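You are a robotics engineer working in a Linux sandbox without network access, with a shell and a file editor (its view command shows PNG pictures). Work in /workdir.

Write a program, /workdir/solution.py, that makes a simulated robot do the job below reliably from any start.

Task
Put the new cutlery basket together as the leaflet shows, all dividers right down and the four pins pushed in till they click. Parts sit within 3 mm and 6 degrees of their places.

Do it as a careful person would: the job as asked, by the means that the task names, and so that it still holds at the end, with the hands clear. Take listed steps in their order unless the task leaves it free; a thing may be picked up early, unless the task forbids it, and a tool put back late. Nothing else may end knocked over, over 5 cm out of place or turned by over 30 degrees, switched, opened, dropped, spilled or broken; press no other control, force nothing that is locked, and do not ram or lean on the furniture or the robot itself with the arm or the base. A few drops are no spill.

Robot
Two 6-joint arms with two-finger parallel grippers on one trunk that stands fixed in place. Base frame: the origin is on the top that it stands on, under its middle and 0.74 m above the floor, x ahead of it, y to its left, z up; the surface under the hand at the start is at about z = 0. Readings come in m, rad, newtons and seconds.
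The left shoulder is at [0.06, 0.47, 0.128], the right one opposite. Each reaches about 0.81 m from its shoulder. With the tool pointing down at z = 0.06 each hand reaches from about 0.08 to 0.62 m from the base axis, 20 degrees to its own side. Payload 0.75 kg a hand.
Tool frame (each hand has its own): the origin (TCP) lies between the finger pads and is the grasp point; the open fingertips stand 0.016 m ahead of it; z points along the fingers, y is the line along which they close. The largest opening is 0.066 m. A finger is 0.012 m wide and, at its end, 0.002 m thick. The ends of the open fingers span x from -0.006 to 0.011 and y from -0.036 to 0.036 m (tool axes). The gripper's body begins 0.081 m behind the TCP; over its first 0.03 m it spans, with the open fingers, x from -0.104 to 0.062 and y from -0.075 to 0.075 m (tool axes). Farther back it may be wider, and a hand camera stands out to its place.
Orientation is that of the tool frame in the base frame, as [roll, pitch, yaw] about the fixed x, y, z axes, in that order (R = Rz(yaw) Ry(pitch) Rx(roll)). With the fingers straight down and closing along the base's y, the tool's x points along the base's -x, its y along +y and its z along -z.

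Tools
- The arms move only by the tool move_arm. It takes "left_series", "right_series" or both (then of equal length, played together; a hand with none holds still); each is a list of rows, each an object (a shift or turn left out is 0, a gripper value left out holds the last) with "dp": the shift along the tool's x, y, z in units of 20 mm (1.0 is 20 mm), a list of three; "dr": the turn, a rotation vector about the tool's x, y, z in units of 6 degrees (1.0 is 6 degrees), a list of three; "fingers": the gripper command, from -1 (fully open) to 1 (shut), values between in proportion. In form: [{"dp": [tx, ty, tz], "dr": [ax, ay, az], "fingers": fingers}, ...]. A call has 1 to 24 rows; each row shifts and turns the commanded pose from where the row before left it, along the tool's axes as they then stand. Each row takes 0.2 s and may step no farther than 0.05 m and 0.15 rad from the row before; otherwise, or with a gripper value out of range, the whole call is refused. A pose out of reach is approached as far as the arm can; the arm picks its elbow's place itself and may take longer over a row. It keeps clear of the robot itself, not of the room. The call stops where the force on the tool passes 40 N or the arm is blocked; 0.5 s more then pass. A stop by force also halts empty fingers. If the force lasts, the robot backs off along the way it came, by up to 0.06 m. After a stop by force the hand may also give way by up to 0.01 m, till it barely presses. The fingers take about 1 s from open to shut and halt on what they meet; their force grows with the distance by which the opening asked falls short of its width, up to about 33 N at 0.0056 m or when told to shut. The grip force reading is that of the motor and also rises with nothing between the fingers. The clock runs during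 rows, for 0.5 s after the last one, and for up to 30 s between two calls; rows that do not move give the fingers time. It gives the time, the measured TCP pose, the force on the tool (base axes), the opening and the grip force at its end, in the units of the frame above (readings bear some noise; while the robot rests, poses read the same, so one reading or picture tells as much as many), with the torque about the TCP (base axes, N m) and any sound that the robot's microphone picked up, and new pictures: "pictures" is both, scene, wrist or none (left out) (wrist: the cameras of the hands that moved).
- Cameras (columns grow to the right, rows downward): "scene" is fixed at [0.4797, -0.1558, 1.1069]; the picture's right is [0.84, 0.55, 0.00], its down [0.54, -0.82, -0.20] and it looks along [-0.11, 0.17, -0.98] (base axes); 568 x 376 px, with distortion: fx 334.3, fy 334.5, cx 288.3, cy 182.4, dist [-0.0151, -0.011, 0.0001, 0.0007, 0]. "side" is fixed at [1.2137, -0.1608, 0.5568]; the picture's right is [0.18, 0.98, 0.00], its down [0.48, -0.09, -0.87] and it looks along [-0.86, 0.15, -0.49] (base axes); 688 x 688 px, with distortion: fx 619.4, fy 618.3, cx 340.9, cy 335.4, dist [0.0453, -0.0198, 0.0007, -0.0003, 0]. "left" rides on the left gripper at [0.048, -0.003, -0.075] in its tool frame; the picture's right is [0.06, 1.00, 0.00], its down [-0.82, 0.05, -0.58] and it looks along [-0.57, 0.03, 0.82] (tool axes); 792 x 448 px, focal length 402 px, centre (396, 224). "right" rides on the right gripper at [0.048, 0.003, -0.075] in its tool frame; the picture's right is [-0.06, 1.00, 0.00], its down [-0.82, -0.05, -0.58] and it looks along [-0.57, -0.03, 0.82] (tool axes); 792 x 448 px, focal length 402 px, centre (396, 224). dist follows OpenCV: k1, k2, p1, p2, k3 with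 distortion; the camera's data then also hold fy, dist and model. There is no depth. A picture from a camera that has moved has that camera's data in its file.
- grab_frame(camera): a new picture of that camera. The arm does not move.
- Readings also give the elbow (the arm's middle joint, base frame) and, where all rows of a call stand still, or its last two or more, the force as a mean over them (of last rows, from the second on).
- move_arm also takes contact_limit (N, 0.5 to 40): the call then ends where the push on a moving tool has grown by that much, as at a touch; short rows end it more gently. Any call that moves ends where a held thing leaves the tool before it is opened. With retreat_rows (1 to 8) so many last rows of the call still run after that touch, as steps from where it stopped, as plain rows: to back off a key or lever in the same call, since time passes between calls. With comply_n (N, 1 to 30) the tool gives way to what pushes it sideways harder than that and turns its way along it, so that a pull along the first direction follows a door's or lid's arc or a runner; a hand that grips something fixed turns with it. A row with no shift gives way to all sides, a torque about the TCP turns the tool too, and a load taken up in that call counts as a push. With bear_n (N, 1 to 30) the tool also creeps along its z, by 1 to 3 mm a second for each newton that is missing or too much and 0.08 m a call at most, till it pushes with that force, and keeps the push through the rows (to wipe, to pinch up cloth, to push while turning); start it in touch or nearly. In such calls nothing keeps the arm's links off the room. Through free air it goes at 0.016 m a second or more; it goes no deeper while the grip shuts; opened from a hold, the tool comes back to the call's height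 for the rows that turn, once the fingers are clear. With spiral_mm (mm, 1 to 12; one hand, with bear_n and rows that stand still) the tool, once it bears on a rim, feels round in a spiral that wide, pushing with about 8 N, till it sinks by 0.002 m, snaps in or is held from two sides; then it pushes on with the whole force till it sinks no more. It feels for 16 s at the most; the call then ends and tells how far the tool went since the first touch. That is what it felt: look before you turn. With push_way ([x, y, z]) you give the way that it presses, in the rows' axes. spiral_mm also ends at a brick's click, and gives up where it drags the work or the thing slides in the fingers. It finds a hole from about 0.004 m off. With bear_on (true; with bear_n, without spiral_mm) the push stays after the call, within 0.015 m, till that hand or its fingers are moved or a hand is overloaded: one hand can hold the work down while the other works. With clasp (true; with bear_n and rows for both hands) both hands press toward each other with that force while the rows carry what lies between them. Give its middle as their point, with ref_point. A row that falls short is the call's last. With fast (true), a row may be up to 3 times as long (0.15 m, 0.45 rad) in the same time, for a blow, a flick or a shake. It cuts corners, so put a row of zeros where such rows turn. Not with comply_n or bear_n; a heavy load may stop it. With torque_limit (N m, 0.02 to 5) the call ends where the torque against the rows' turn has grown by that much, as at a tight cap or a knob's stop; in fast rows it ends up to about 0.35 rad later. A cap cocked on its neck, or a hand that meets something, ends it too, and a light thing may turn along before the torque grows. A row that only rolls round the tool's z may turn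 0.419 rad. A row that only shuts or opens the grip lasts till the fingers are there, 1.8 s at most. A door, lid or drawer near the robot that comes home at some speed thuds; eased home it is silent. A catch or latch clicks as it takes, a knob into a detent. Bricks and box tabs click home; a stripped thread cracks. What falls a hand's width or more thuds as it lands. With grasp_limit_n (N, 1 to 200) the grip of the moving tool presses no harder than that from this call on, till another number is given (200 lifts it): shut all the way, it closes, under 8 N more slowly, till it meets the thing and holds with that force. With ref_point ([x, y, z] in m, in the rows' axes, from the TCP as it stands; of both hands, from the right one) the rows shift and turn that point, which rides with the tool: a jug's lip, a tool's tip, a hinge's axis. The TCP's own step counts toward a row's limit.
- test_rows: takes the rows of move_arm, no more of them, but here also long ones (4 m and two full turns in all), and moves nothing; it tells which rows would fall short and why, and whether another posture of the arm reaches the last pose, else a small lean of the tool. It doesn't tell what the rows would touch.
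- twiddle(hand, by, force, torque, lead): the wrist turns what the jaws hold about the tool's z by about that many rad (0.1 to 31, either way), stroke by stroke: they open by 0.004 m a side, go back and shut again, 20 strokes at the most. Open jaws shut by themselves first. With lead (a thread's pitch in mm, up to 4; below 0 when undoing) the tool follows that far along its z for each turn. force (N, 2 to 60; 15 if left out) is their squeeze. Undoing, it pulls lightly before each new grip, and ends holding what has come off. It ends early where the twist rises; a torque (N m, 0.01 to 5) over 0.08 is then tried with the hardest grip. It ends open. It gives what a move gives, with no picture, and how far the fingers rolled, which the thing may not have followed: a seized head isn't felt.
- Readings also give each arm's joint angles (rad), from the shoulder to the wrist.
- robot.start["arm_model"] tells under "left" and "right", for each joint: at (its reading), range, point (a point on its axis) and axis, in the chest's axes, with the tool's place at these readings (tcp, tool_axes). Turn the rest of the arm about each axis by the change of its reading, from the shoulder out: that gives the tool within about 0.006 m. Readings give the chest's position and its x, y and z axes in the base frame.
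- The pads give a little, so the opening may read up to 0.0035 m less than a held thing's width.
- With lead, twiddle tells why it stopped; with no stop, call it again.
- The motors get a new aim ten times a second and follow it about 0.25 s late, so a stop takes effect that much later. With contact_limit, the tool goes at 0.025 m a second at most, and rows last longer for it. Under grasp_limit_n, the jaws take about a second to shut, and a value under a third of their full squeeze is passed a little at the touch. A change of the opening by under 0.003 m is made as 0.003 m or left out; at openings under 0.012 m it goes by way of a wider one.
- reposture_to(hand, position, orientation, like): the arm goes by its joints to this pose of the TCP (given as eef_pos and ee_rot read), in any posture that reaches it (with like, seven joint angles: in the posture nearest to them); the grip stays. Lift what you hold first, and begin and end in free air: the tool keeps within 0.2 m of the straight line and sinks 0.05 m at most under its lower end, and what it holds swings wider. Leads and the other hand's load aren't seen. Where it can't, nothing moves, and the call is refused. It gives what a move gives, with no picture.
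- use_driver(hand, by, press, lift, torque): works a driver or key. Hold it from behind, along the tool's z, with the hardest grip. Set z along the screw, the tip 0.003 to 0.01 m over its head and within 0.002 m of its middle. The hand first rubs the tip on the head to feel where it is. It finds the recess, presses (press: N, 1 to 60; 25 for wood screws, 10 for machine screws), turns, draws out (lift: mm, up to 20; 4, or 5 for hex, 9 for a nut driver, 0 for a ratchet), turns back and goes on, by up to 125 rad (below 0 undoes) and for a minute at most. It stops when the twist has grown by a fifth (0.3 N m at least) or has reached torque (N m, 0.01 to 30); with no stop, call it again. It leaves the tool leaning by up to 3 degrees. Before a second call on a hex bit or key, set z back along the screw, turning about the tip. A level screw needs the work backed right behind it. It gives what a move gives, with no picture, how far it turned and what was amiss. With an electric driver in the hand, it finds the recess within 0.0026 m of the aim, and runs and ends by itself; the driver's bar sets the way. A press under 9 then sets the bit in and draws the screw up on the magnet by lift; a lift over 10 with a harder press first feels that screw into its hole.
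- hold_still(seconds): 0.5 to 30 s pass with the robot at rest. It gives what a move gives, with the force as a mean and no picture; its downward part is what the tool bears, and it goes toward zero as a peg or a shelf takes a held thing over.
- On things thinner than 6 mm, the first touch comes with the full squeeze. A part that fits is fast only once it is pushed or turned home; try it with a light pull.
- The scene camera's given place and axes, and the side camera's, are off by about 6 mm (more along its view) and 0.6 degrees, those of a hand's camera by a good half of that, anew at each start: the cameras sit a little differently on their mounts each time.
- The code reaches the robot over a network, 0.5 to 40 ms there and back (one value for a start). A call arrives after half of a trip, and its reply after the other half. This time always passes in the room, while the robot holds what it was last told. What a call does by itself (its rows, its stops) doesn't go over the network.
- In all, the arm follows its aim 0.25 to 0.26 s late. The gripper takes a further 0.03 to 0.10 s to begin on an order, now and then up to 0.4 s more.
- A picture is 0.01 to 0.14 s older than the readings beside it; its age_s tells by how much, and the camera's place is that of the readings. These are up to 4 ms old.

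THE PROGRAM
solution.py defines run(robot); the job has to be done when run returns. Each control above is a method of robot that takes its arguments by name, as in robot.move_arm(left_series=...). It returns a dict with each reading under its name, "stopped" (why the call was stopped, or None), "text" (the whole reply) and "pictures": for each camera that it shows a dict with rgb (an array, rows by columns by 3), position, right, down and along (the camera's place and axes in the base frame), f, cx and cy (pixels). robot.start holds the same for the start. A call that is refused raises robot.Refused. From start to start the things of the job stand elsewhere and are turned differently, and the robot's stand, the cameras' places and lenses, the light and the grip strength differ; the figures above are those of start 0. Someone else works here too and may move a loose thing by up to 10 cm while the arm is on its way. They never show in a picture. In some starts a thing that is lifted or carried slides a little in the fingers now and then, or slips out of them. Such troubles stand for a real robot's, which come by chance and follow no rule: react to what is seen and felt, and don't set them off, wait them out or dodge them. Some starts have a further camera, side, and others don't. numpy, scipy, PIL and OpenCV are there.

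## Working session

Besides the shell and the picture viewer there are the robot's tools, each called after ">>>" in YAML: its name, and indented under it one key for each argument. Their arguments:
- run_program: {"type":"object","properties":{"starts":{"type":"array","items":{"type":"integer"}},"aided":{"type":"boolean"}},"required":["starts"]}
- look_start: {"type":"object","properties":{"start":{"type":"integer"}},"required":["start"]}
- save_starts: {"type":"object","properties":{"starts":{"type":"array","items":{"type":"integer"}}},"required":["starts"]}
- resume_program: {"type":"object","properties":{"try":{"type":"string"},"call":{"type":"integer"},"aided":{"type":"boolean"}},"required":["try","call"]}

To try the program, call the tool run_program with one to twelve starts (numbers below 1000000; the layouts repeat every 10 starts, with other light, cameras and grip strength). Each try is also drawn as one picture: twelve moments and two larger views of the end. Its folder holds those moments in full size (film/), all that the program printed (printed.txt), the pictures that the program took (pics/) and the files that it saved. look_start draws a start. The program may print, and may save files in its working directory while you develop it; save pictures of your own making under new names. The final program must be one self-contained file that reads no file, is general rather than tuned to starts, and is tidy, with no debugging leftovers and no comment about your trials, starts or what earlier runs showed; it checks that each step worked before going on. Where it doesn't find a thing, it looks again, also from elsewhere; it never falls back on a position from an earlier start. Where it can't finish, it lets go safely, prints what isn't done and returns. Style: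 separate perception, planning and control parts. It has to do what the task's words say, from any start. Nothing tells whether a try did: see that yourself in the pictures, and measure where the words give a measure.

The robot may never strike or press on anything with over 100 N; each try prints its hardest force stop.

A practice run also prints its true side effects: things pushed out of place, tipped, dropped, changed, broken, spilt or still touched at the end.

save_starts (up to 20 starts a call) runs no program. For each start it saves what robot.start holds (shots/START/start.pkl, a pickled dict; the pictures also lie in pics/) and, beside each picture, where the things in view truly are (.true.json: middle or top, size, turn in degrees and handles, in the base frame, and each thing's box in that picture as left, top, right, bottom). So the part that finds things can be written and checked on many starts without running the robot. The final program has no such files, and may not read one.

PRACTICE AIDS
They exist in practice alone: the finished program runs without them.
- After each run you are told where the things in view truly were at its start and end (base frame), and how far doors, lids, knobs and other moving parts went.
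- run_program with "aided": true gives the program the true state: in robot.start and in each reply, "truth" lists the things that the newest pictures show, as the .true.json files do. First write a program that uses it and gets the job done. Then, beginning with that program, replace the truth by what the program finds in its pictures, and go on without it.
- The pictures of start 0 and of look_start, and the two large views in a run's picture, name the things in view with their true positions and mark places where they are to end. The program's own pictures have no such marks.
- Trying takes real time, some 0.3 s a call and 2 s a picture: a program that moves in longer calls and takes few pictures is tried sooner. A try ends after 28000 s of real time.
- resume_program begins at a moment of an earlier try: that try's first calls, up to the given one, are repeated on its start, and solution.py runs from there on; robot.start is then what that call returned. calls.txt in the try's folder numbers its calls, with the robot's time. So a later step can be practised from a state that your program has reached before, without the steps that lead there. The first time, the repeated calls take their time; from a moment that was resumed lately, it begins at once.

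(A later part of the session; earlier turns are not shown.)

View /tmp/m.png

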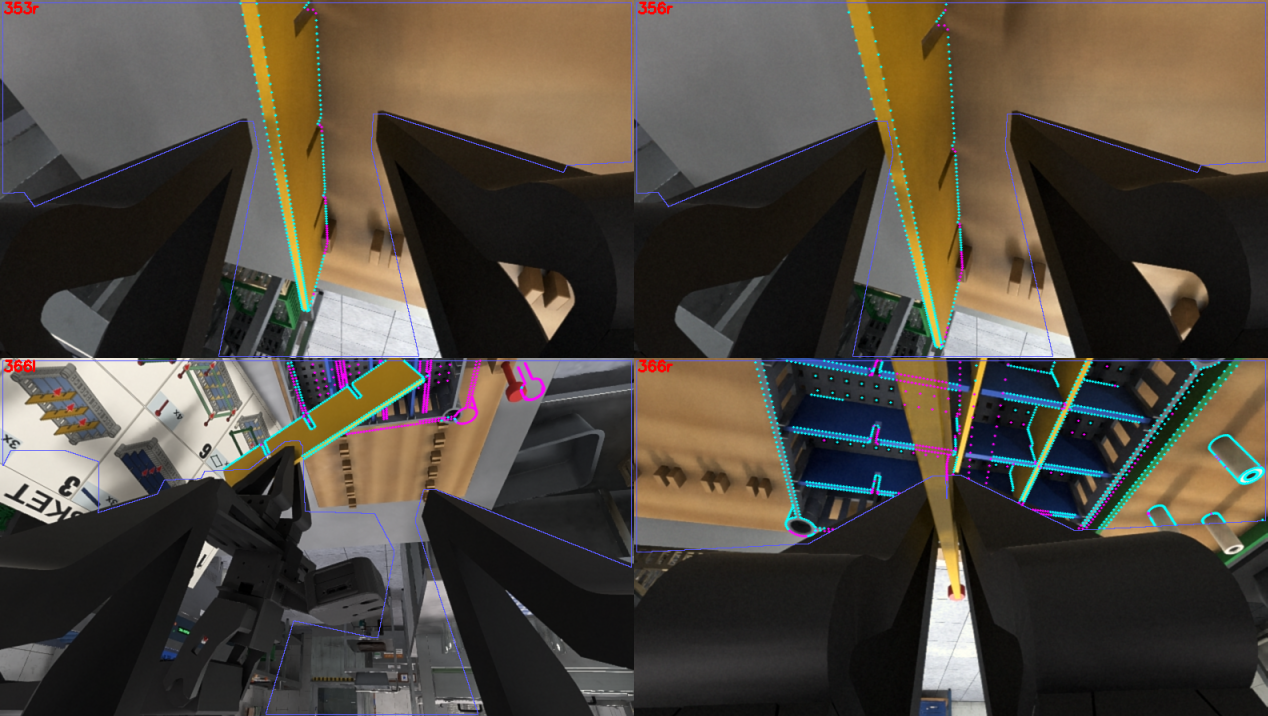

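```bash
cd /workdir && wc -l dev/src/*.py && cat dev/src/20_belief.py
```

```text
    90 dev/src/00_head.py
    75 dev/src/05_dev.py
   185 dev/src/10_models.py
   265 dev/src/20_belief.py
   303 dev/src/22_view.py
   168 dev/src/24_tracker.py
   230 dev/src/26_search.py
   465 dev/src/30_plan.py
   206 dev/src/40_control.py
   243 dev/src/45_scout.py
   417 dev/src/50_job.py
  2647 total
# ======================================================================================
# Perception: what the cameras show, and a filter that holds where everything is
# ======================================================================================

class Part:
    """One thing of the kit. Its parent is None (it stands by itself), a hand or the basket."""

    def __init__(self, shape, parent=None):
        self.shape, self.parent = shape, parent
        self.is_checked = False  # the last look found it where it is believed to be
        self.is_astray = False  # it has fallen, and may lie anyhow
        self.grip = None  # how it is meant to be held, while it is
        self.has_clicked, self.presses = False, 0

    @property
    def may_swing(self):
        """A fallen divider may be caught at one end and swing round in the fingers as it is lifted."""
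        return self.is_astray and self.shape in DIVIDERS


class Belief:
    """A Kalman filter over the poses of the parts and the errors of both arms and their cameras."""
    PLAY = np.array([1.5, 1.5, 1.5, 2.5, 2.0, 2.5]) * 1e-3

    def __init__(self, start):
        self.links = {hand: Linkage(start, hand) for hand in HANDS}
        self.values, self.slots, self.cov = {}, {}, np.zeros((0, 0))
        self.parts, self.q, self.gap, self.mount = [], {}, {}, {}
        self.leaflet, self.empty_holders = None, []
        for hand in HANDS:
            self._add((hand, "offset"), np.zeros(6), [0.015, 0.025, 0.025, 0.06, 0.06, 0.06])
            self._add((hand, "give"), np.zeros(6), [0.003] * 6)
            self._add((hand, "lash"), np.zeros(6), [0.005] * 6)
            self._add((hand, "play"), np.zeros(6), self.PLAY)
            self._add((hand, "eye"), np.eye(4), [2.5] * 3 + [0.006] * 3)
            self.mount[hand] = inv(read_tool(start, hand)) @ read_camera(start["pictures"][hand])
        self.read(start)

    def _add(self, key, value, sigma):
        size = len(self.cov)
        self.values[key], self.slots[key] = value, slice(size, size + 6)
        self.cov = np.pad(self.cov, (0, 6))
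        self.cov[size:, size:] = np.diag(np.square(sigma))

    def add_part(self, shape, frame, sigma, parent=None):
        part = Part(shape, parent)
        self._add(part, frame, sigma)
        self.parts.append(part)
        return part

    def remove_part(self, part):
        self.parts.remove(part)
        del self.values[part]
        kept = np.delete(np.arange(len(self.cov)), self.slots.pop(part))
        self.cov = self.cov[np.ix_(kept, kept)]
        self.slots = {key: slice(6 * k, 6 * k + 6) for k, key in enumerate(self.slots)}

    def read(self, reply):
        """Takes over new readings. The play of a joint that has moved is unknown again."""
        for hand in HANDS:
            q = self.links[hand].inverse(read_tool(reply, hand))
            if q is None:
                q = np.array(reply[hand + "_joint angles"])[Linkage.JOINTS]
            travel = np.maximum(np.abs(q - self.q.get(hand, q)) - 0.0008, 0)
            keep, slot = np.exp(-travel / 0.02), self.slots[hand, "play"]
            self.values[hand, "play"] = self.values[hand, "play"] * keep
            self.cov[slot] *= keep[:, None]
            self.cov[:, slot] *= keep
            self.cov[slot, slot] += np.diag(self.PLAY ** 2 * (1 - keep ** 2) + 0.0002 ** 2 * (travel.max() > 0))
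            slot = self.slots[hand, "offset"]
            self.cov[slot, slot] += np.diag(0.001 ** 2 * travel)
            self.q[hand], self.gap[hand] = q, 1000 * reply[hand + "_finger_gap"]

    def joint_errors(self, hand, q):
        """How far the joints truly stand from a reading, and how that depends on the filter's state."""
        load = self.links[hand].weight_torques(q)
        factors = {"offset": np.ones(6), "give": load, "lash": np.tanh(load / 0.1), "play": np.ones(6)}
        return sum(self.values[hand, name] * factor for name, factor in factors.items()), factors

    def angles(self, hand):
        return self.q[hand] + self.joint_errors(hand, self.q[hand])[0]

    def of_shape(self, shape):
        return [part for part in self.parts if part.shape is shape]

    def corners(self, part, frame=None, margin=0):
        """The corners of a box round a part, where it is or at a given pose."""
        spans = [(-half, half) for half in part.shape.half + margin]
        return carry(self.pose(part) if frame is None else frame, block(*spans))

    def is_upright(self, part):
        return self.pose(part)[2, 2] > np.cos(30 * DEG)

    def held(self, hand):
        return next((part for part in self.parts if part.parent == hand), None)

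    def has_shifted(self, part):
        """Whether a part sits in the fingers clearly otherwise than it was meant to."""
        return (np.abs(log(inv(part.grip.hold) @ self.relative(part.parent, part)[0])) > spread(10, 7)).any()

    def eye(self, hand):
        return self.pose((hand, "eye"))[:3, 3]

    def holders(self, parts):
        """The clips, pegs and blocks in which some parts stand, each with its pose."""
        return [(Part(HOLDERS[part.shape]), self.pose(part)) for part in parts
                if part.shape in HOLDERS and part.parent is None and not part.is_astray]

    def solids(self, leave_out=(), with_holders=True):
        """All that is known to be in the room, but for some parts."""
        placed = [(Part(TRUNK), np.eye(4))] + [(part, self.pose(part)) for part in self.parts if part not in leave_out]
        if self.leaflet is not None:
            placed.append((Part(LEAFLET), self.leaflet))
        return Solids(placed + (self.empty_holders + self.holders(self.parts) if with_holders else []))

    def axes(self, part):
        """The axes in which a part is apt to move, in its own frame: those of the hand that holds it, else level ones."""
        frame = self.pose(part)
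        level = pose(frame[:3, 3], heading(frame[:, 0]) * Z)
        return inv(frame) @ (self.pose(part.parent) if part.parent in HANDS else level)

    def locate(self, what):
        """The pose of a part, a hand's tool or a (hand, "eye"), and its derivative by the state."""
        slope = np.zeros((6, len(self.cov)))
        if what is None:
            return np.eye(4), slope
        if what in HANDS:
            errors, factors = self.joint_errors(what, self.q[what])
            twists = self.links[what].jacobian(self.q[what] + errors, np.zeros(3))
            for name, factor in factors.items():
                slope[:, self.slots[what, name]] = twists * factor
            return self.links[what].forward(self.q[what] + errors)[0], slope
        if isinstance(what, Part):
            frame, slope = self.locate(what.parent)
        else:
            frame, slope = self.locate(what[0])
            frame = frame @ self.mount[what[0]]
        frame = frame @ self.values[what]
        slope[:, self.slots[what]] += adjoint(frame)
        return frame, slope

    def pose(self, what):
        return self.locate(what)[0]

    def relative(self, what, reference):
        """The pose of one thing in the frame of another, and its derivative in its own axes."""
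        (frame, slope), (base, base_slope) = self.locate(what), self.locate(reference)
        return inv(base) @ frame, adjoint(inv(frame)) @ (slope - base_slope)

    def doubt(self, what, reference):
        slope = self.relative(what, reference)[1]
        return slope @ self.cov @ slope.T

    def shifted(self, values, change):
        return {key: value @ pose(*change[self.slots[key]].reshape(2, 3)) if value.ndim == 2
                else value + change[self.slots[key]] for key, value in values.items()}

    def update(self, what, reference, measure, rounds):
        """Iterated update from evidence on a relative pose; tells whether the evidence was taken.

        measure(round, pose, prior mean, prior covariance) gives the information matrix and vector
        on a small motion of that pose, or None to leave everything as it was.
        """
        prior, change = self.values, np.zeros(len(self.cov))
        for number in range(rounds):
            frame, slope = self.relative(what, reference)
            cross = self.cov @ slope.T
            evidence = measure(number, frame, -slope @ change, slope @ cross)
            if evidence is None:
                self.values = prior
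                return False
            matrix, vector = evidence
            gain = cross @ np.linalg.inv(np.eye(6) + matrix @ slope @ cross)
            change = gain @ (vector + matrix @ slope @ change)
            self.values = self.shifted(prior, change)
        self.cov = self.cov - gain @ matrix @ cross.T
        self.cov = (self.cov + self.cov.T) / 2
        return True

    def constrain(self, what, reference, frame, sigma):
        """Takes as evidence that a relative pose is as given, within sigma along and about its own axes."""
        matrix = np.diag(1 / np.square(sigma))
        self.update(what, reference, lambda _, now, *prior: (matrix, matrix @ log(inv(now) @ frame)), 2)

    def loosen(self, part, sigma):
        """Allows that a part has shifted and turned by about sigma."""
        slopes = adjoint(self.axes(part)) * sigma
        self.cov[self.slots[part], self.slots[part]] += slopes @ slopes.T

    def loosen_joints(self, hand):
        """Allows that an arm's joints are farther off than usual, for as long as they stand still."""
        slot = self.slots[hand, "play"]
        self.cov[slot, slot] += np.diag(np.square(8 * self.PLAY))

    def square(self, part):
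        """Takes as evidence that a held part lies flat against both finger pads, if it is held like that."""
        if not part.grip.by_edges:
            self.constrain(part.parent, part, part.grip.hold, spread((1e3, 0.4, 1e3), (0.5, 1e3, 0.4)))

    def save(self):
        return dict(self.values), self.cov.copy()

    def restore(self, state):
        self.values, self.cov = dict(state[0]), state[1].copy()

    def attach(self, part, parent):
        """From now on the part moves with this parent."""
        self.values[part], slope = self.relative(part, parent)
        part.parent = parent
        self.cov[self.slots[part]] = slope @ self.cov
        self.cov[:, self.slots[part]] = self.cov @ slope.T

    def displace(self, part, motion):
        """Moves a part by a known motion in its own frame."""
        slot, slope = self.slots[part], adjoint(inv(motion))
        self.values[part] = self.values[part] @ motion
        self.cov[slot] = slope @ self.cov[slot]
        self.cov[:, slot] = self.cov[:, slot] @ slope.T

    def reset(self, part, parent, frame, sigma):
        """Forgets where a part was and puts it near a pose in its parent's frame."""
        self.values[part], part.parent = frame, parent
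        self.cov[self.slots[part]] = self.cov[:, self.slots[part]] = 0
        self.loosen(part, sigma)


def read_tool(reply, hand):
    turn = Rotation.from_euler("xyz", reply[hand + "_ee_rot"]).as_matrix()
    return pose(1000 * np.array(reply[hand + "_eef_pos"]), turn)


def read_camera(picture):
    axes = np.array([picture["right"], picture["down"], picture["along"]]).T
    return pose(1000 * np.array(picture["position"]), Rotation.from_matrix(axes).as_matrix())


class Solids:
    """The solids of some parts at given poses, for casting rays and measuring distances."""

    def __init__(self, placed):
        self.owners = [part for part, _ in placed]
        self.solids = np.concatenate([part.shape.solids for part, _ in placed])
        self.owner = np.concatenate([[k] * len(part.shape.solids) for k, part in enumerate(self.owners)])
        self.turns = np.array([frame[:3, :3] for _, frame in placed])[self.owner]
        self.middles = np.concatenate([carry(frame, part.shape.solids[:, :3]) for part, frame in placed])

    def distances(self, points):
        return distances((points - self.middles[:, None]) @ self.turns, self.solids)

    def cast(self, origin, rays):
        """How far each ray goes (in its own lengths) and the number of the part that it meets, or -1."""
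        start = (origin - self.middles[:, None]) @ self.turns
        way = rays @ self.turns + 1e-9
        half, is_round = self.solids[:, None, 3:6], self.solids[:, 6] > 0
        enter, leave = (-np.sign(way) * half - start) / way, (np.sign(way) * half - start) / way
        flat_start, flat_way = start[is_round, :, :2], way[is_round, :, :2]
        square = (flat_way ** 2).sum(-1)
        nearest = -(flat_start * flat_way).sum(-1) / square
        chord = nearest ** 2 - ((flat_start ** 2).sum(-1) - half[is_round, :, 0] ** 2) / square
        chord = np.sign(chord) * np.sqrt(np.abs(chord))
        enter[is_round, :, 0], leave[is_round, :, 0] = nearest - chord, nearest + chord
        enter, leave = enter.max(-1), leave.min(-1)
        enter[(enter > leave) | (enter < 0)] = np.inf
        length = enter.min(0)
        return length, np.where(np.isfinite(length), self.owner[enter.argmin(0)], -1)
```

```bash
cd /workdir && cat dev/src/30_plan.py
```

```text
# ======================================================================================
# Planning: grips, routes and viewpoints, all in true joint angles
# ======================================================================================

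def leaning(yaw, tilt):
    """The tool's axes with the fingers pointing down and leaning by tilt toward the heading yaw."""
    return rot(yaw * Z) @ rot(-tilt * Y) @ np.diag([-1.0, 1, -1])


class Grip(collections.namedtuple("Grip", "cost hold width opening motion by_edges", defaults=(np.eye(4), False))):
    """A way to hold a part.

    hold: the tool's pose in the part's frame; width, opening: between the fingers when shut and on the way in;
    motion: of the part's frame as they shut, by a symmetry or because they stand it up; by_edges: not by its faces.
    """

    @property
    def tool(self):
        return self.motion @ self.hold

    def turned(self, turn):
        return self._replace(motion=turn @ self.motion)

    def flipped(self):
        """The same grip at the part's other edge."""
        return self._replace(hold=END_FOR_END @ self.hold, motion=END_FOR_END @ self.motion @ END_FOR_END)


def pinches(width, opening, places, tilts):
    """Grips from rows of cost, grasp point and heading; leaning costs extra."""
    return [Grip(cost + (tilt / 35) ** 2, pose(point, leaning(yaw * DEG, tilt * DEG)), width, opening)
            for cost, point, yaw in places for tilt in tilts]


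def lying_grips(width, waist):
    """Grips with the very fingertips at a point on the axis of a round part that lies on its side."""
    return [grip._replace(hold=grip.hold @ pose(-11.5 * Z)) for grip in pinches(width, 40, [(0, waist * Z, 0)], range(50, 91, 10))]


def plate_grips(places):
    """Grips for a divider that leans or lies: at either edge, tipping it up about the other, or across both."""
    found = []
    for x, angle in itertools.product(places, np.arange(-30, 31, 15) * DEG):
        cost, lift = (x / 70) ** 2 + (angle / 0.4) ** 2, 25 * abs(np.sin(angle))
        for grip in pinches(4, max(26, 4 * lift + 14), [(cost, (x, 0, 19), 0)], range(-10, 51, 10)):
            grip = grip._replace(motion=pose(-25 * Z, angle * X) @ pose(25 * Z))
            found += [grip, grip.flipped()]
        for grip in pinches(50 * np.cos(angle), 66, [(cost + 3, (x, 0, 0), 0)], range(0, 41, 20)):
            for side, reach in itertools.product((-1, 1), (-1, 3, 7)):
                hold = pose(turn=(side * np.pi / 2 + angle) * X) @ grip.hold @ pose((lift + reach - FINGERTIP) * Z)
                found.append(grip._replace(cost=grip.cost - reach / 6, hold=hold, by_edges=True))
    return found


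class Handling:
    """How one kind of part is gripped and seated.

    seats: its poses in the basket's frame; grips: for a part that stands; rescues: more for one that has fallen;
    spots: where its top may be pressed; entry: the way from first engagement down to the seat;
    slack: how far its underside may be off, along and about its axes (mm, degrees), when it goes in;
    short: how far above the seat it is let go, to be pressed home until it clicks.
    """

    def __init__(self, shape, seats, grips, rescues, spots, entry, slack, short=0):
        self.shape, self.seats, self.grips, self.rescues = shape, seats, grips, grips + rescues
        self.spots = [np.r_[spot, shape.half[2]] for spot in spots]
        self.entry, self.short, self.slack = entry, short, spread(slack[:3], slack[3:])
        self.turns = [pose(turn=angle * DEG * Z) for angle in range(0, 360, 15 if shape.is_round else 180)]
        self.foot = pose(-shape.half[2] * Z)


def corner_seats(height):
    return [pose((*corner, height)) for corner in CORNERS]


STEPS = [
    Handling(LONG, [pose((0, y, FLOOR_TOP + 25)) for y in LONG_SLOTS],
             pinches(4, 26, [(abs(x) / 30, (x, 0, 19), 0) for x in (-45, -20, 20, 45)], range(-10, 51, 10)),
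             plate_grips((-95, -45, -20, 20, 45, 95)),
             spots=[(-98, 0), (98, 0)], entry=55, slack=(1.2, 0.8, 4, 2, 0.9, 0.3)),
    Handling(SHORT, [pose((x, 0, FLOOR_TOP + 25), np.pi / 2 * Z) for x in SHORT_SLOTS],
             pinches(4, 26, [(abs(x) // 50, (x, 0, 19), 0) for x in (-76, -26, 26, 76)], range(-10, 41, 5)),
             plate_grips((-76, -26, 0, 26, 76)),
             spots=[(-76, 0), (76, 0)], entry=55, slack=(1.0, 0.8, 4, 2, 1.0, 0.4)),
    Handling(POST, corner_seats(75), pinches(18, 40, [(0, (0, 0, 19), 0)], range(0, 51, 10)),
             [grip.turned(turn) for grip in lying_grips(18, 15) for turn in (np.eye(4), END_FOR_END)],
             spots=[(0, 0)], entry=10, slack=(0.6, 0.6, 4, 1.5, 1.5, 30)),
    Handling(RIM, [pose(104 * Z)],
             pinches(6, 28, [(0, (0, 105, 11), 0), (0, (0, 105, 11), 180), (1, (135, 0, 11), 90), (1, (135, 0, 11), 270)],
                     range(0, 41, 10)), [],
             spots=CORNERS, entry=6, slack=(0.7, 0.7, 4, 0.7, 0.6, 0.25)),
    Handling(PIN, corner_seats(82), pinches(20, 40, [(0, (0, 0, 39), 0)], range(0, 81, 10)), lying_grips(20, 38),
             spots=[(0, 0)], entry=76, slack=(0.9, 0.9, 4, 1.2, 1.2, 30), short=52),
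]
HANDLING = {handling.shape.name: handling for handling in STEPS}
APPROACH = 55


def hand_spheres(gap):
    """Rows of middle and radius that cover the gripper and its camera, in the tool's frame."""
    rows = [(0, y, -100, 24) for y in (-55, -28, 0, 28, 55)] + [(x, 0, -100, 25) for x in (-80, -45)]
    rows += [(48, 0, -92, 24), (48, 0, -120, 26), (0, 0, -135, 36), (0, 0, -170, 34)]
    for back in (1, 5, 10, 16, 24, 34, 46, 61, 78):
        radius = 1 + 0.21 * back
        for x in np.linspace(radius - 5 - 0.16 * back, 6 + 0.2 * back - radius, 3 if back < 16 else 2):
            rows += [(x, side * (gap / 2 + radius), FINGERTIP - back, radius) for side in (-1, 1)]
    return np.array(rows, float)


# Spheres on the upper arm as (along, forward, aside, radius), and on the forearm as (along, aside, radius).
UPPER_ARM = np.array([(along, 0, aside, 12) for along in range(20, 261, 20) for aside in (-14, 14)]
                     + [(300, forward, aside, 33) for forward in (5, 60) for aside in (-38, 0, 38)], float)
FOREARM = np.array([(45, -30, 28), (45, 30, 28), (90, 0, 28), (125, 0, 26), (160, 0, 28), (200, 0, 42), (235, 0, 38),
                    (270, 0, 32), (300, 0, 36)], float)


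def arm_spheres(link, q, hand):
    """Rows of middle and radius that cover the upper arm, the forearm and the given hand, in this order."""
    tool, points, axes = link.forward(q)
    along = rot(-np.arctan2(link.CRANK, link.UPPER) * axes[1]) @ unit(points[2] - points[1])
    upper = points[1] + UPPER_ARM[:, :3] @ np.array([along, np.cross(axes[1], along), axes[1]])
    fore = points[2] + FOREARM[:, :2] @ np.array([unit(points[4] - points[2]), axes[1]])
    return np.c_[np.vstack([upper, fore, carry(tool, hand[:, :3])]), np.r_[UPPER_ARM[:, 3], FOREARM[:, 2], hand[:, 3]]]


def sphere_gaps(spheres, others):
    return (cdist(spheres[:, :3], others[:, :3]) - others[:, 3]).min(1) - spheres[:, 3]


def crowding(spheres, others):
    """What it costs to bring two hands or arms this close together."""
    gap = sphere_gaps(spheres, others).min()
    return 40 / (gap - 15) if gap > Room.ARM_MARGIN else np.inf


class Room:
    """One arm, with what it holds, among the things that it has to keep clear of."""
    MARGIN, ARM_MARGIN = 18, 25

    def __init__(self, belief, leaflet_margin, hand, gap=None, leave_out=(), other_arm=None, floor=BOARD_TOP):
        self.link, self.other_arm, self.floor = belief.links[hand], other_arm, floor
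        load = belief.held(hand)
        self.solids = belief.solids([load, *leave_out])
        is_leaflet = np.array([part.shape is LEAFLET for part in self.solids.owners])[self.solids.owner]
        self.margins = leaflet_margin * is_leaflet[:, None]
        self.hand = hand_spheres(belief.gap[hand] if gap is None else gap)
        if load is not None and load not in leave_out:
            points = carry(belief.relative(load, hand)[0], load.shape.points[::len(load.shape.points) // 90 + 1])
            if load.may_swing:
                points = np.vstack([points @ rot(angle * DEG * Y) for angle in (-35, 0, 35)])
            self.hand = np.vstack([self.hand, np.c_[points, np.zeros(len(points))]])

    def usable(self, q):
        """Whether a posture keeps away from the joints' ends, a straight elbow or wrist, and the waist's axis."""
        return (q is not None and q[2] > 0.55 and q[4] > 0.35 and self.link.extension(q) > 80
                and np.all(q > self.link.limits[:, 0] + 0.15) and np.all(q < self.link.limits[:, 1] - 0.15))

    def spheres(self, q):
        return arm_spheres(self.link, q, self.hand)

    def gaps(self, spheres):
        """How far each sphere keeps from the things, the board, its own upper arm and the other arm."""
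        gaps = np.minimum((self.solids.distances(spheres[:, :3]) - self.margins).min(0), spheres[:, 2] - self.floor)
        gaps -= spheres[:, 3]
        hand, own = slice(-len(self.hand), None), np.vstack([spheres[:len(UPPER_ARM)], np.r_[self.link.shoulder - 60 * Z, 70]])
        gaps[hand] = np.minimum(gaps[hand], sphere_gaps(spheres[hand], own) - 2 * self.ARM_MARGIN)
        if self.other_arm is not None:
            gaps = np.minimum(gaps, sphere_gaps(spheres, self.other_arm) - self.ARM_MARGIN)
        return gaps

    def effort(self, tools):
        """How awkward it is for the arm to take these poses of the tool; infinite if it cannot."""
        postures = [self.link.inverse(tool) for tool in tools]
        if not all(self.usable(q) for q in postures):
            return np.inf
        clearance = min(self.gaps(self.spheres(q)).min() for q in postures)
        if clearance < 1:
            return np.inf
        q = postures[0]
        return (3 / clearance + 0.8 * q[3] ** 2 + 0.05 * q[5] ** 2
                + 0.15 / (q[2] - 0.45) + 0.15 / (q[4] - 0.25) + 20 / (self.link.extension(q) - 60))

    def steps(self, corners):
        """Postures along straight lines in the joints' space, about 25 mm of the tool's way apart."""
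        path = [corners[0]]
        for a, b in zip(corners, corners[1:]):
            way = max(np.linalg.norm((self.link.jacobian(q, self.link.forward(q)[0][:3, 3]) @ (b - a)).reshape(2, 3), axis=1)
                      @ (1, 150) for q in (a, (a + b) / 2, b))
            path += list(np.linspace(a, b, int(way / 25) + 2)[1:])
        return path

    def route(self, start, goal):
        """A clear way between two postures, or None. Near its ends it may pass as close as they do."""
        ends = [(spheres[:, :3], self.gaps(spheres)) for spheres in map(self.spheres, (start, goal))]

        def clear(q):
            spheres = self.spheres(q)
            needed = np.min([gaps - 1 + margin / 90 * np.linalg.norm(spheres[:, :3] - places, axis=1)
                             for places, gaps in ends], axis=0)
            wanted = np.where(np.arange(len(spheres)) < len(UPPER_ARM), margin / 3, margin)
            return np.all(self.gaps(spheres) >= np.minimum(needed, wanted))

        def detours():
            yield []
            for lift in (0.1, 0.2, 0.35, 0.55):
                for up in (np.array([0, -1, 0, 0, 0, 0]), np.array([0, -0.6, -1, 0, 1, 0])):
                    yield from ([(start + goal) / 2 + lift * up], [start + lift * up], [goal + lift * up],
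                                [start + lift * up, goal + lift * up])
            rng = np.random.default_rng(0)
            for scales in rng.choice((0.15, 0.4, 1), (300, 2, 1)):
                yield list(np.array([start, goal]) + scales * rng.normal((0, -0.3, -0.1, 0, 0, 0), 0.3, (2, 6)))

        for margin, vias in itertools.product((self.MARGIN, self.MARGIN / 2), detours()):
            if all(self.usable(q) and clear(q) for q in vias):
                path = self.steps([start, *vias, goal])
                if all(clear(q) for q in path[1:-1:3] + path[2:-1:3] + path[3:-1:3]):
                    return path[1:]
        return None


class Planner:
    """Chooses hands, grips and viewpoints from what the filter holds."""
    HANDOVER = 8  # what it costs to pass a divider from hand to hand

    def __init__(self, belief):
        self.belief, self.basket, self.leaflet_margin = belief, None, 14
        self.misses = collections.Counter()  # by hand and kind of grip
        self.rng = np.random.default_rng(0)

    def is_tilted(self):
        """Whether a side of the basket has come to rest on the low stops round it."""
        return self.belief.pose(self.basket)[2, 2] < np.cos(1 * DEG)

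    def excess(self, part, seat):
        """How far the highest and the lowest corner of a part stand above where a seat would have them."""
        frame = self.belief.relative(part, self.basket)[0]
        heights = frame[2, 3] - seat[2, 3] + block(*[(-half, half) for half in part.shape.half[:2]], [0]) @ frame[2, :3]
        return heights.max(), heights.min()

    def height(self, part, seat):
        return np.mean(self.excess(part, seat))

    def occupant(self, handling, seat):
        """The part that stands in a seat, right down or not, or None."""
        for part in self.belief.of_shape(handling.shape):
            frame = inv(seat) @ self.belief.relative(part, self.basket)[0]
            if (part.parent is self.basket and np.hypot(*frame[:2, 3]) < 6 and frame[2, 2] > np.cos(15 * DEG)
                    and (part.shape.is_round or abs(frame[1, 0]) < 0.06) and self.excess(part, seat)[1] < handling.entry - 2):
                return part
        return None

    def free_seats(self, handling):
        return [seat for seat in handling.seats if not self.occupant(handling, seat)]

    def in_basket(self, points):
        return (np.abs(carry(inv(self.belief.pose(self.basket)), points)[..., :2]) < CORNERS[0]).all(-1)

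    def in_open(self, points):
        """Which points lie neither in the basket nor behind the leaflet."""
        is_open = ~self.in_basket(points)
        if self.belief.leaflet is not None:
            x, y, _ = carry(inv(self.belief.leaflet), points).T
            is_open &= (np.abs(x) > LEAFLET.half[0] + 30) | (y < -20)
        return is_open

    def has_room(self, part):
        """Whether a loose part could be where it is believed to be without cutting into anything."""
        frame = self.belief.pose(part)
        gap = self.belief.solids([part], with_holders=False).distances(carry(frame, part.shape.points[::5])).min()
        return self.in_open(frame[None, :3, 3])[0] and gap > -3 * part.is_astray

    def room(self, hand, **options):
        return Room(self.belief, self.leaflet_margin, hand, **options)

    def body(self, hand, postures=None):
        """The spheres of an arm and its load, as it stands or in all of the given postures."""
        room = self.room(hand)
        return np.vstack([room.spheres(q) for q in postures or [self.belief.angles(hand)]])

    def rest(self, hand):
        """A posture straight ahead of the shoulder, high above the table."""
        link = self.belief.links[hand]
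        return link.inverse(pose(link.shoulder + (300, 0, 230), leaning(0, 15 * DEG)))

    @staticmethod
    def best_turn(room, turns, frame, hold, lift):
        """The effort and the turn with which a part that lies at frame is best held like this."""
        efforts = [room.effort([tool, raised(tool, lift), tool @ pose(-APPROACH * Z)])
                   for tool in (frame @ turn @ hold for turn in turns)]
        return min(efforts), turns[int(np.argmin(efforts))]

    def seating(self, hand, part, seats):
        """A function that gives, for a hold on a part, the effort and the part's pose for each of some seats."""
        handling, basket = HANDLING[part.shape.name], self.belief.pose(self.basket)
        rooms = [self.room(hand, gap=handling.grips[0].width + 12, leave_out=[part, self.occupant(handling, seat)])
                 for seat in seats]

        def options(hold):
            found = [self.best_turn(room, handling.turns, raised(basket @ seat, handling.short), hold,
                                    handling.entry - handling.short + 25) for room, seat in zip(rooms, seats)]
            return [(effort, seat @ turn) for (effort, turn), seat in zip(found, seats)]
        return options

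    def destination(self, part, goal):
        """The pose in the basket to which a held part can go, in the planned seat if possible; or None."""
        hand, free = part.parent, self.free_seats(HANDLING[part.shape.name])
        holds = [self.belief.relative(hand, part)[0], part.grip.hold][:2 - self.belief.has_shifted(part)]
        for seats, hold in itertools.product(([goal], free), [] if part.grip.by_edges else holds):
            effort, seat = min(self.seating(hand, part, seats)(hold), key=first, default=(np.inf, None))
            if effort < np.inf:
                return seat
        return None

    def lift(self, part):
        """How far a part has to rise before it is free."""
        if part.parent in HANDS:
            return 0
        return HANDLING[part.shape.name].entry + 15 if part.parent is self.basket else 60

    def transfers(self, parts, seats):
        """For each seat the best (cost, part, hand, grip, seat) with which one of the parts gets there, or None."""
        handling, best, astray = HANDLING[parts[0].shape.name], [None] * len(seats), parts[0].is_astray
        frames = {part: self.belief.pose(part) for part in parts}
        floor = min([BOARD_TOP] + [carry(frames[part], part.shape.points)[:, 2].min() for part in parts if astray])
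        handover = self.HANDOVER if parts[0].may_swing else np.inf

        @functools.cache
        def room(hand, part, gap):
            return self.room(hand, gap=gap, leave_out=[] if astray else [part], floor=floor)

        for hand in HANDS:
            seating = self.seating(hand, parts[0], seats)
            for grip in handling.rescues if astray else handling.grips:
                effort, turn, part = min([(*self.best_turn(room(hand, part, grip.opening), handling.turns, frames[part],
                                                           grip.tool, self.lift(part)), part) for part in parts], key=first)
                effort += grip.cost + 2 * self.misses[hand, grip.width, grip.opening] * astray
                if effort < max(transfer[0] if transfer else np.inf for transfer in best):
                    for k, (onward, _) in enumerate(seating(grip.hold)):
                        total = effort + (handover if grip.by_edges else min(onward, handover))
                        if total < (best[k][0] if best[k] else np.inf):
                            best[k] = total, part, hand, grip.turned(turn), seats[k]
        return best

    def next_transfer(self, loose, free):
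        """The part, hand, grip and seat that come next: a fallen part, else whatever serves the most awkward seat.

        A seat that no loose part can reach is served from another seat that one can reach.
        """
        fallen = [part for part in loose if part.is_astray]
        loose, handling = fallen or loose, HANDLING[loose[0].shape.name]
        options = self.transfers(loose, free)
        beyond = [seat for seat, transfer in zip(free, options) if transfer is None]
        if beyond and not handling.short and not (fallen and any(options)):
            movable = [part for seat in handling.seats
                       if (part := self.occupant(handling, seat)) and self.transfers(loose, [seat])[0]]
            if movable and any(relays := self.transfers(movable, beyond)):
                options = relays
        if not any(options):
            raise Cramped(f"no arm can bring a {handling.shape.name} to its place")
        return (min if fallen else max)(filter(None, options), key=first)[1:]

    def display(self, hand):
        """A pose of a hand's tool in which it shows its load over the basket."""
        room, basket = self.room(hand), self.belief.pose(self.basket)[:3, 3]
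        outward = (basket - room.link.shoulder) * (1, 1, 0)
        tools = [pose(basket - back * unit(outward) + height * Z, leaning(heading(outward), tilt * DEG))
                 for back, height, tilt in itertools.product((0, 50, 100), range(130, 300, 40), (0, 15, 30, 45))]
        return min(tools, key=lambda tool: room.effort([tool, raised(tool, -15), raised(tool, -30)]) + tool[2, 3] / 100)

    def takeovers(self, part):
        """The grips with which the other hand may take a held divider, to seat it or to pass it back; the best first."""
        handling, giver = HANDLING[part.shape.name], part.parent
        grips = [grip._replace(hold=turn @ grip.hold) for grip in handling.rescues for turn in handling.turns
                 if not grip.by_edges and np.allclose(grip.motion, np.eye(4))]

        def sweep(hold, gap):
            spheres = hand_spheres(gap)
            return np.vstack([np.c_[carry(hold, spheres[:, :3] - back * Z), spheres[:, 3]] for back in (0, APPROACH)])

        def seated(hand):
            seating = self.seating(hand, part, self.free_seats(handling))
            return np.array([grip.cost + min(seating(grip.hold), key=first)[0] for grip in grips])

        hands, own = [sweep(grip.hold, grip.opening) for grip in grips], sweep(self.belief.relative(giver, part)[0], part.grip.opening)
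        costs, back = seated(OTHER[giver]), seated(giver)
        for k, grip in enumerate(grips):
            returned = min(back[j] + crowding(hands[k], hands[j]) for j in np.argsort(back)[:30])
            costs[k] = crowding(hands[k], own) + min(costs[k], grip.cost + self.HANDOVER + returned)
        return [(costs[k], grips[k]) for k in np.argsort(costs) if costs[k] < np.inf]

    def handover(self, part):
        """The pose to which a hand brings its tool so that the other can take its divider, and the other's grip."""
        giver, taker, held = part.parent, OTHER[part.parent], self.belief.relative(part.parent, part)[0]
        giving, bare = self.room(giver), self.room(giver, gap=part.grip.opening, leave_out=[part])
        rng, middle, best = self.rng, self.belief.pose(self.basket)[:3, 3], (np.inf,)
        for cost, grip in self.takeovers(part)[:40]:
            if cost + 2 > best[0]:
                break
            taking = self.room(taker, gap=grip.opening, leave_out=[part])
            downward = Rotation.align_vectors([-Z], [held[:3, 2] + grip.hold[:3, 2]])[0].as_matrix()
            for _ in range(1500):
                frame = pose(middle + rng.normal((0, 0, 150), (50, 50, 25)),
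                             rot(rng.normal(0, 0.25, 3)) @ rot(rng.uniform(-np.pi, np.pi) * Z) @ downward)
                postures = giving.link.inverse(frame @ held), taking.link.inverse(frame @ grip.hold)
                if giving.usable(postures[0]) and taking.usable(postures[1]):
                    total = cost + crowding(bare.spheres(postures[0]), taking.spheres(postures[1])) + frame[2, 3] / 100
                    for room, tool in ((giving, frame @ held), (taking, frame @ grip.hold)):
                        back = tool @ pose(-APPROACH * Z)
                        total += room.effort([tool, back, raised(back, -Room.MARGIN)]) if total < best[0] else 0
                    if total < best[0]:
                        best = total, frame @ held, grip
        if best[0] == np.inf:
            raise Cramped(f"a {part.shape.name} cannot be passed from hand to hand")
        note("  handover", round(best[0], 1), where(best[1]), log(best[2].hold) / spread(1, 1))  # DEV
        return best[1:]

    def pressing(self, part, spot, height):
        """The hand and the pose of its tool with which the shut fingertips bear on a spot, coming from a height."""
        options = []
        for hand, tilt in itertools.product(HANDS, range(0, 51, 10)):
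            room = self.room(hand, gap=0, leave_out=[] if part is self.basket else [part])
            for yaw in range(0, 360, 15):
                turn = leaning(yaw * DEG, tilt * DEG)
                tool = pose(spot - turn @ (FINGER_WIDTH / 2 * (tilt > 0), 0, FINGERTIP), turn)
                options.append((room.effort([tool, raised(tool, height + APPROACH)]) + (tilt / 25) ** 2, hand, tool))
        effort, hand, tool = min(options, key=first)
        if effort == np.inf:
            raise Cramped(f"no arm can press on a {part.shape.name}")
        return hand, tool

    def viewpoints(self, hand, points, other_arm, across=None, unlike=(), distance=220, elevation=50):
        """Postures from which a hand's camera sees some points well, as (cost, posture), the best first.

        across: a level direction that is best seen from the side; unlike: places to look from no more.
        """
        room, now = self.room(hand, other_arm=other_arm), self.belief.angles(hand)
        eye, middle, found = self.belief.relative((hand, "eye"), hand)[0], points.mean(0), []
        line_of_sight = eye[:3, :3] @ unit(np.array([0, -0.3, 1]))
        squint = np.arctan2(-line_of_sight[0], line_of_sight[2])
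        postures = [now]
        for yaw, rise, far in itertools.product(range(0, 360, 15), (30, 45, 60, 75), (180, 240, 310, 400, 500)):
            turn = leaning(yaw * DEG, (90 - rise) * DEG - squint)
            postures.append(room.link.inverse(pose(middle - turn @ (far * line_of_sight + eye[:3, 3]), turn)))
        for q in filter(room.usable, postures):
            spheres = room.spheres(q)
            from_trunk = (np.hypot(*spheres[:, :2].T) - spheres[:, 3]).min()
            if room.link.extension(q) < 150 or from_trunk < 110 or room.gaps(spheres).min() < room.MARGIN:
                continue
            camera = room.link.forward(q)[0] @ eye
            seen, rays = carry(inv(camera), points), points - camera[:3, 3]
            aside, below = np.abs(seen[:, 0]) / np.maximum(seen[:, 2], 1), seen[:, 1] / np.maximum(seen[:, 2], 1)
            inside = (aside < 0.9) & (below > -0.53) & (below < np.where(aside < 0.25, 0.4, -0.17))
            sight = camera[:3, 3] + np.linspace(0.2, 0.9, 12)[:, None, None] * rays
            open_air = sphere_gaps(np.c_[sight.reshape(-1, 3), np.zeros(12 * len(rays))], other_arm) > 4
            visible = inside & open_air.reshape(12, -1).all(0) & (room.solids.cast(camera[:3, 3], rays)[0] > 0.9)
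            way = middle - camera[:3, 3]
            cost = (4 * (1 - visible.mean()) + 1.5 * abs(np.log(np.linalg.norm(way) / distance))
                    + abs(np.arcsin(-unit(way)[2]) / DEG - elevation) / 40 + 0.3 * q[3] ** 2
                    + 0.15 * np.linalg.norm(q - now) + 0.3 * (q is not now))
            cost += sum(2.5 * ramp(unit(way) @ unit(middle - place), 0.6, 1) for place in unlike)
            if across is not None:
                cost += 1.2 * (unit(way[:2]) @ unit(across[:2])) ** 2
            if visible.mean() > 0.3:
                found.append((cost, q))
        return sorted(found, key=first)
```

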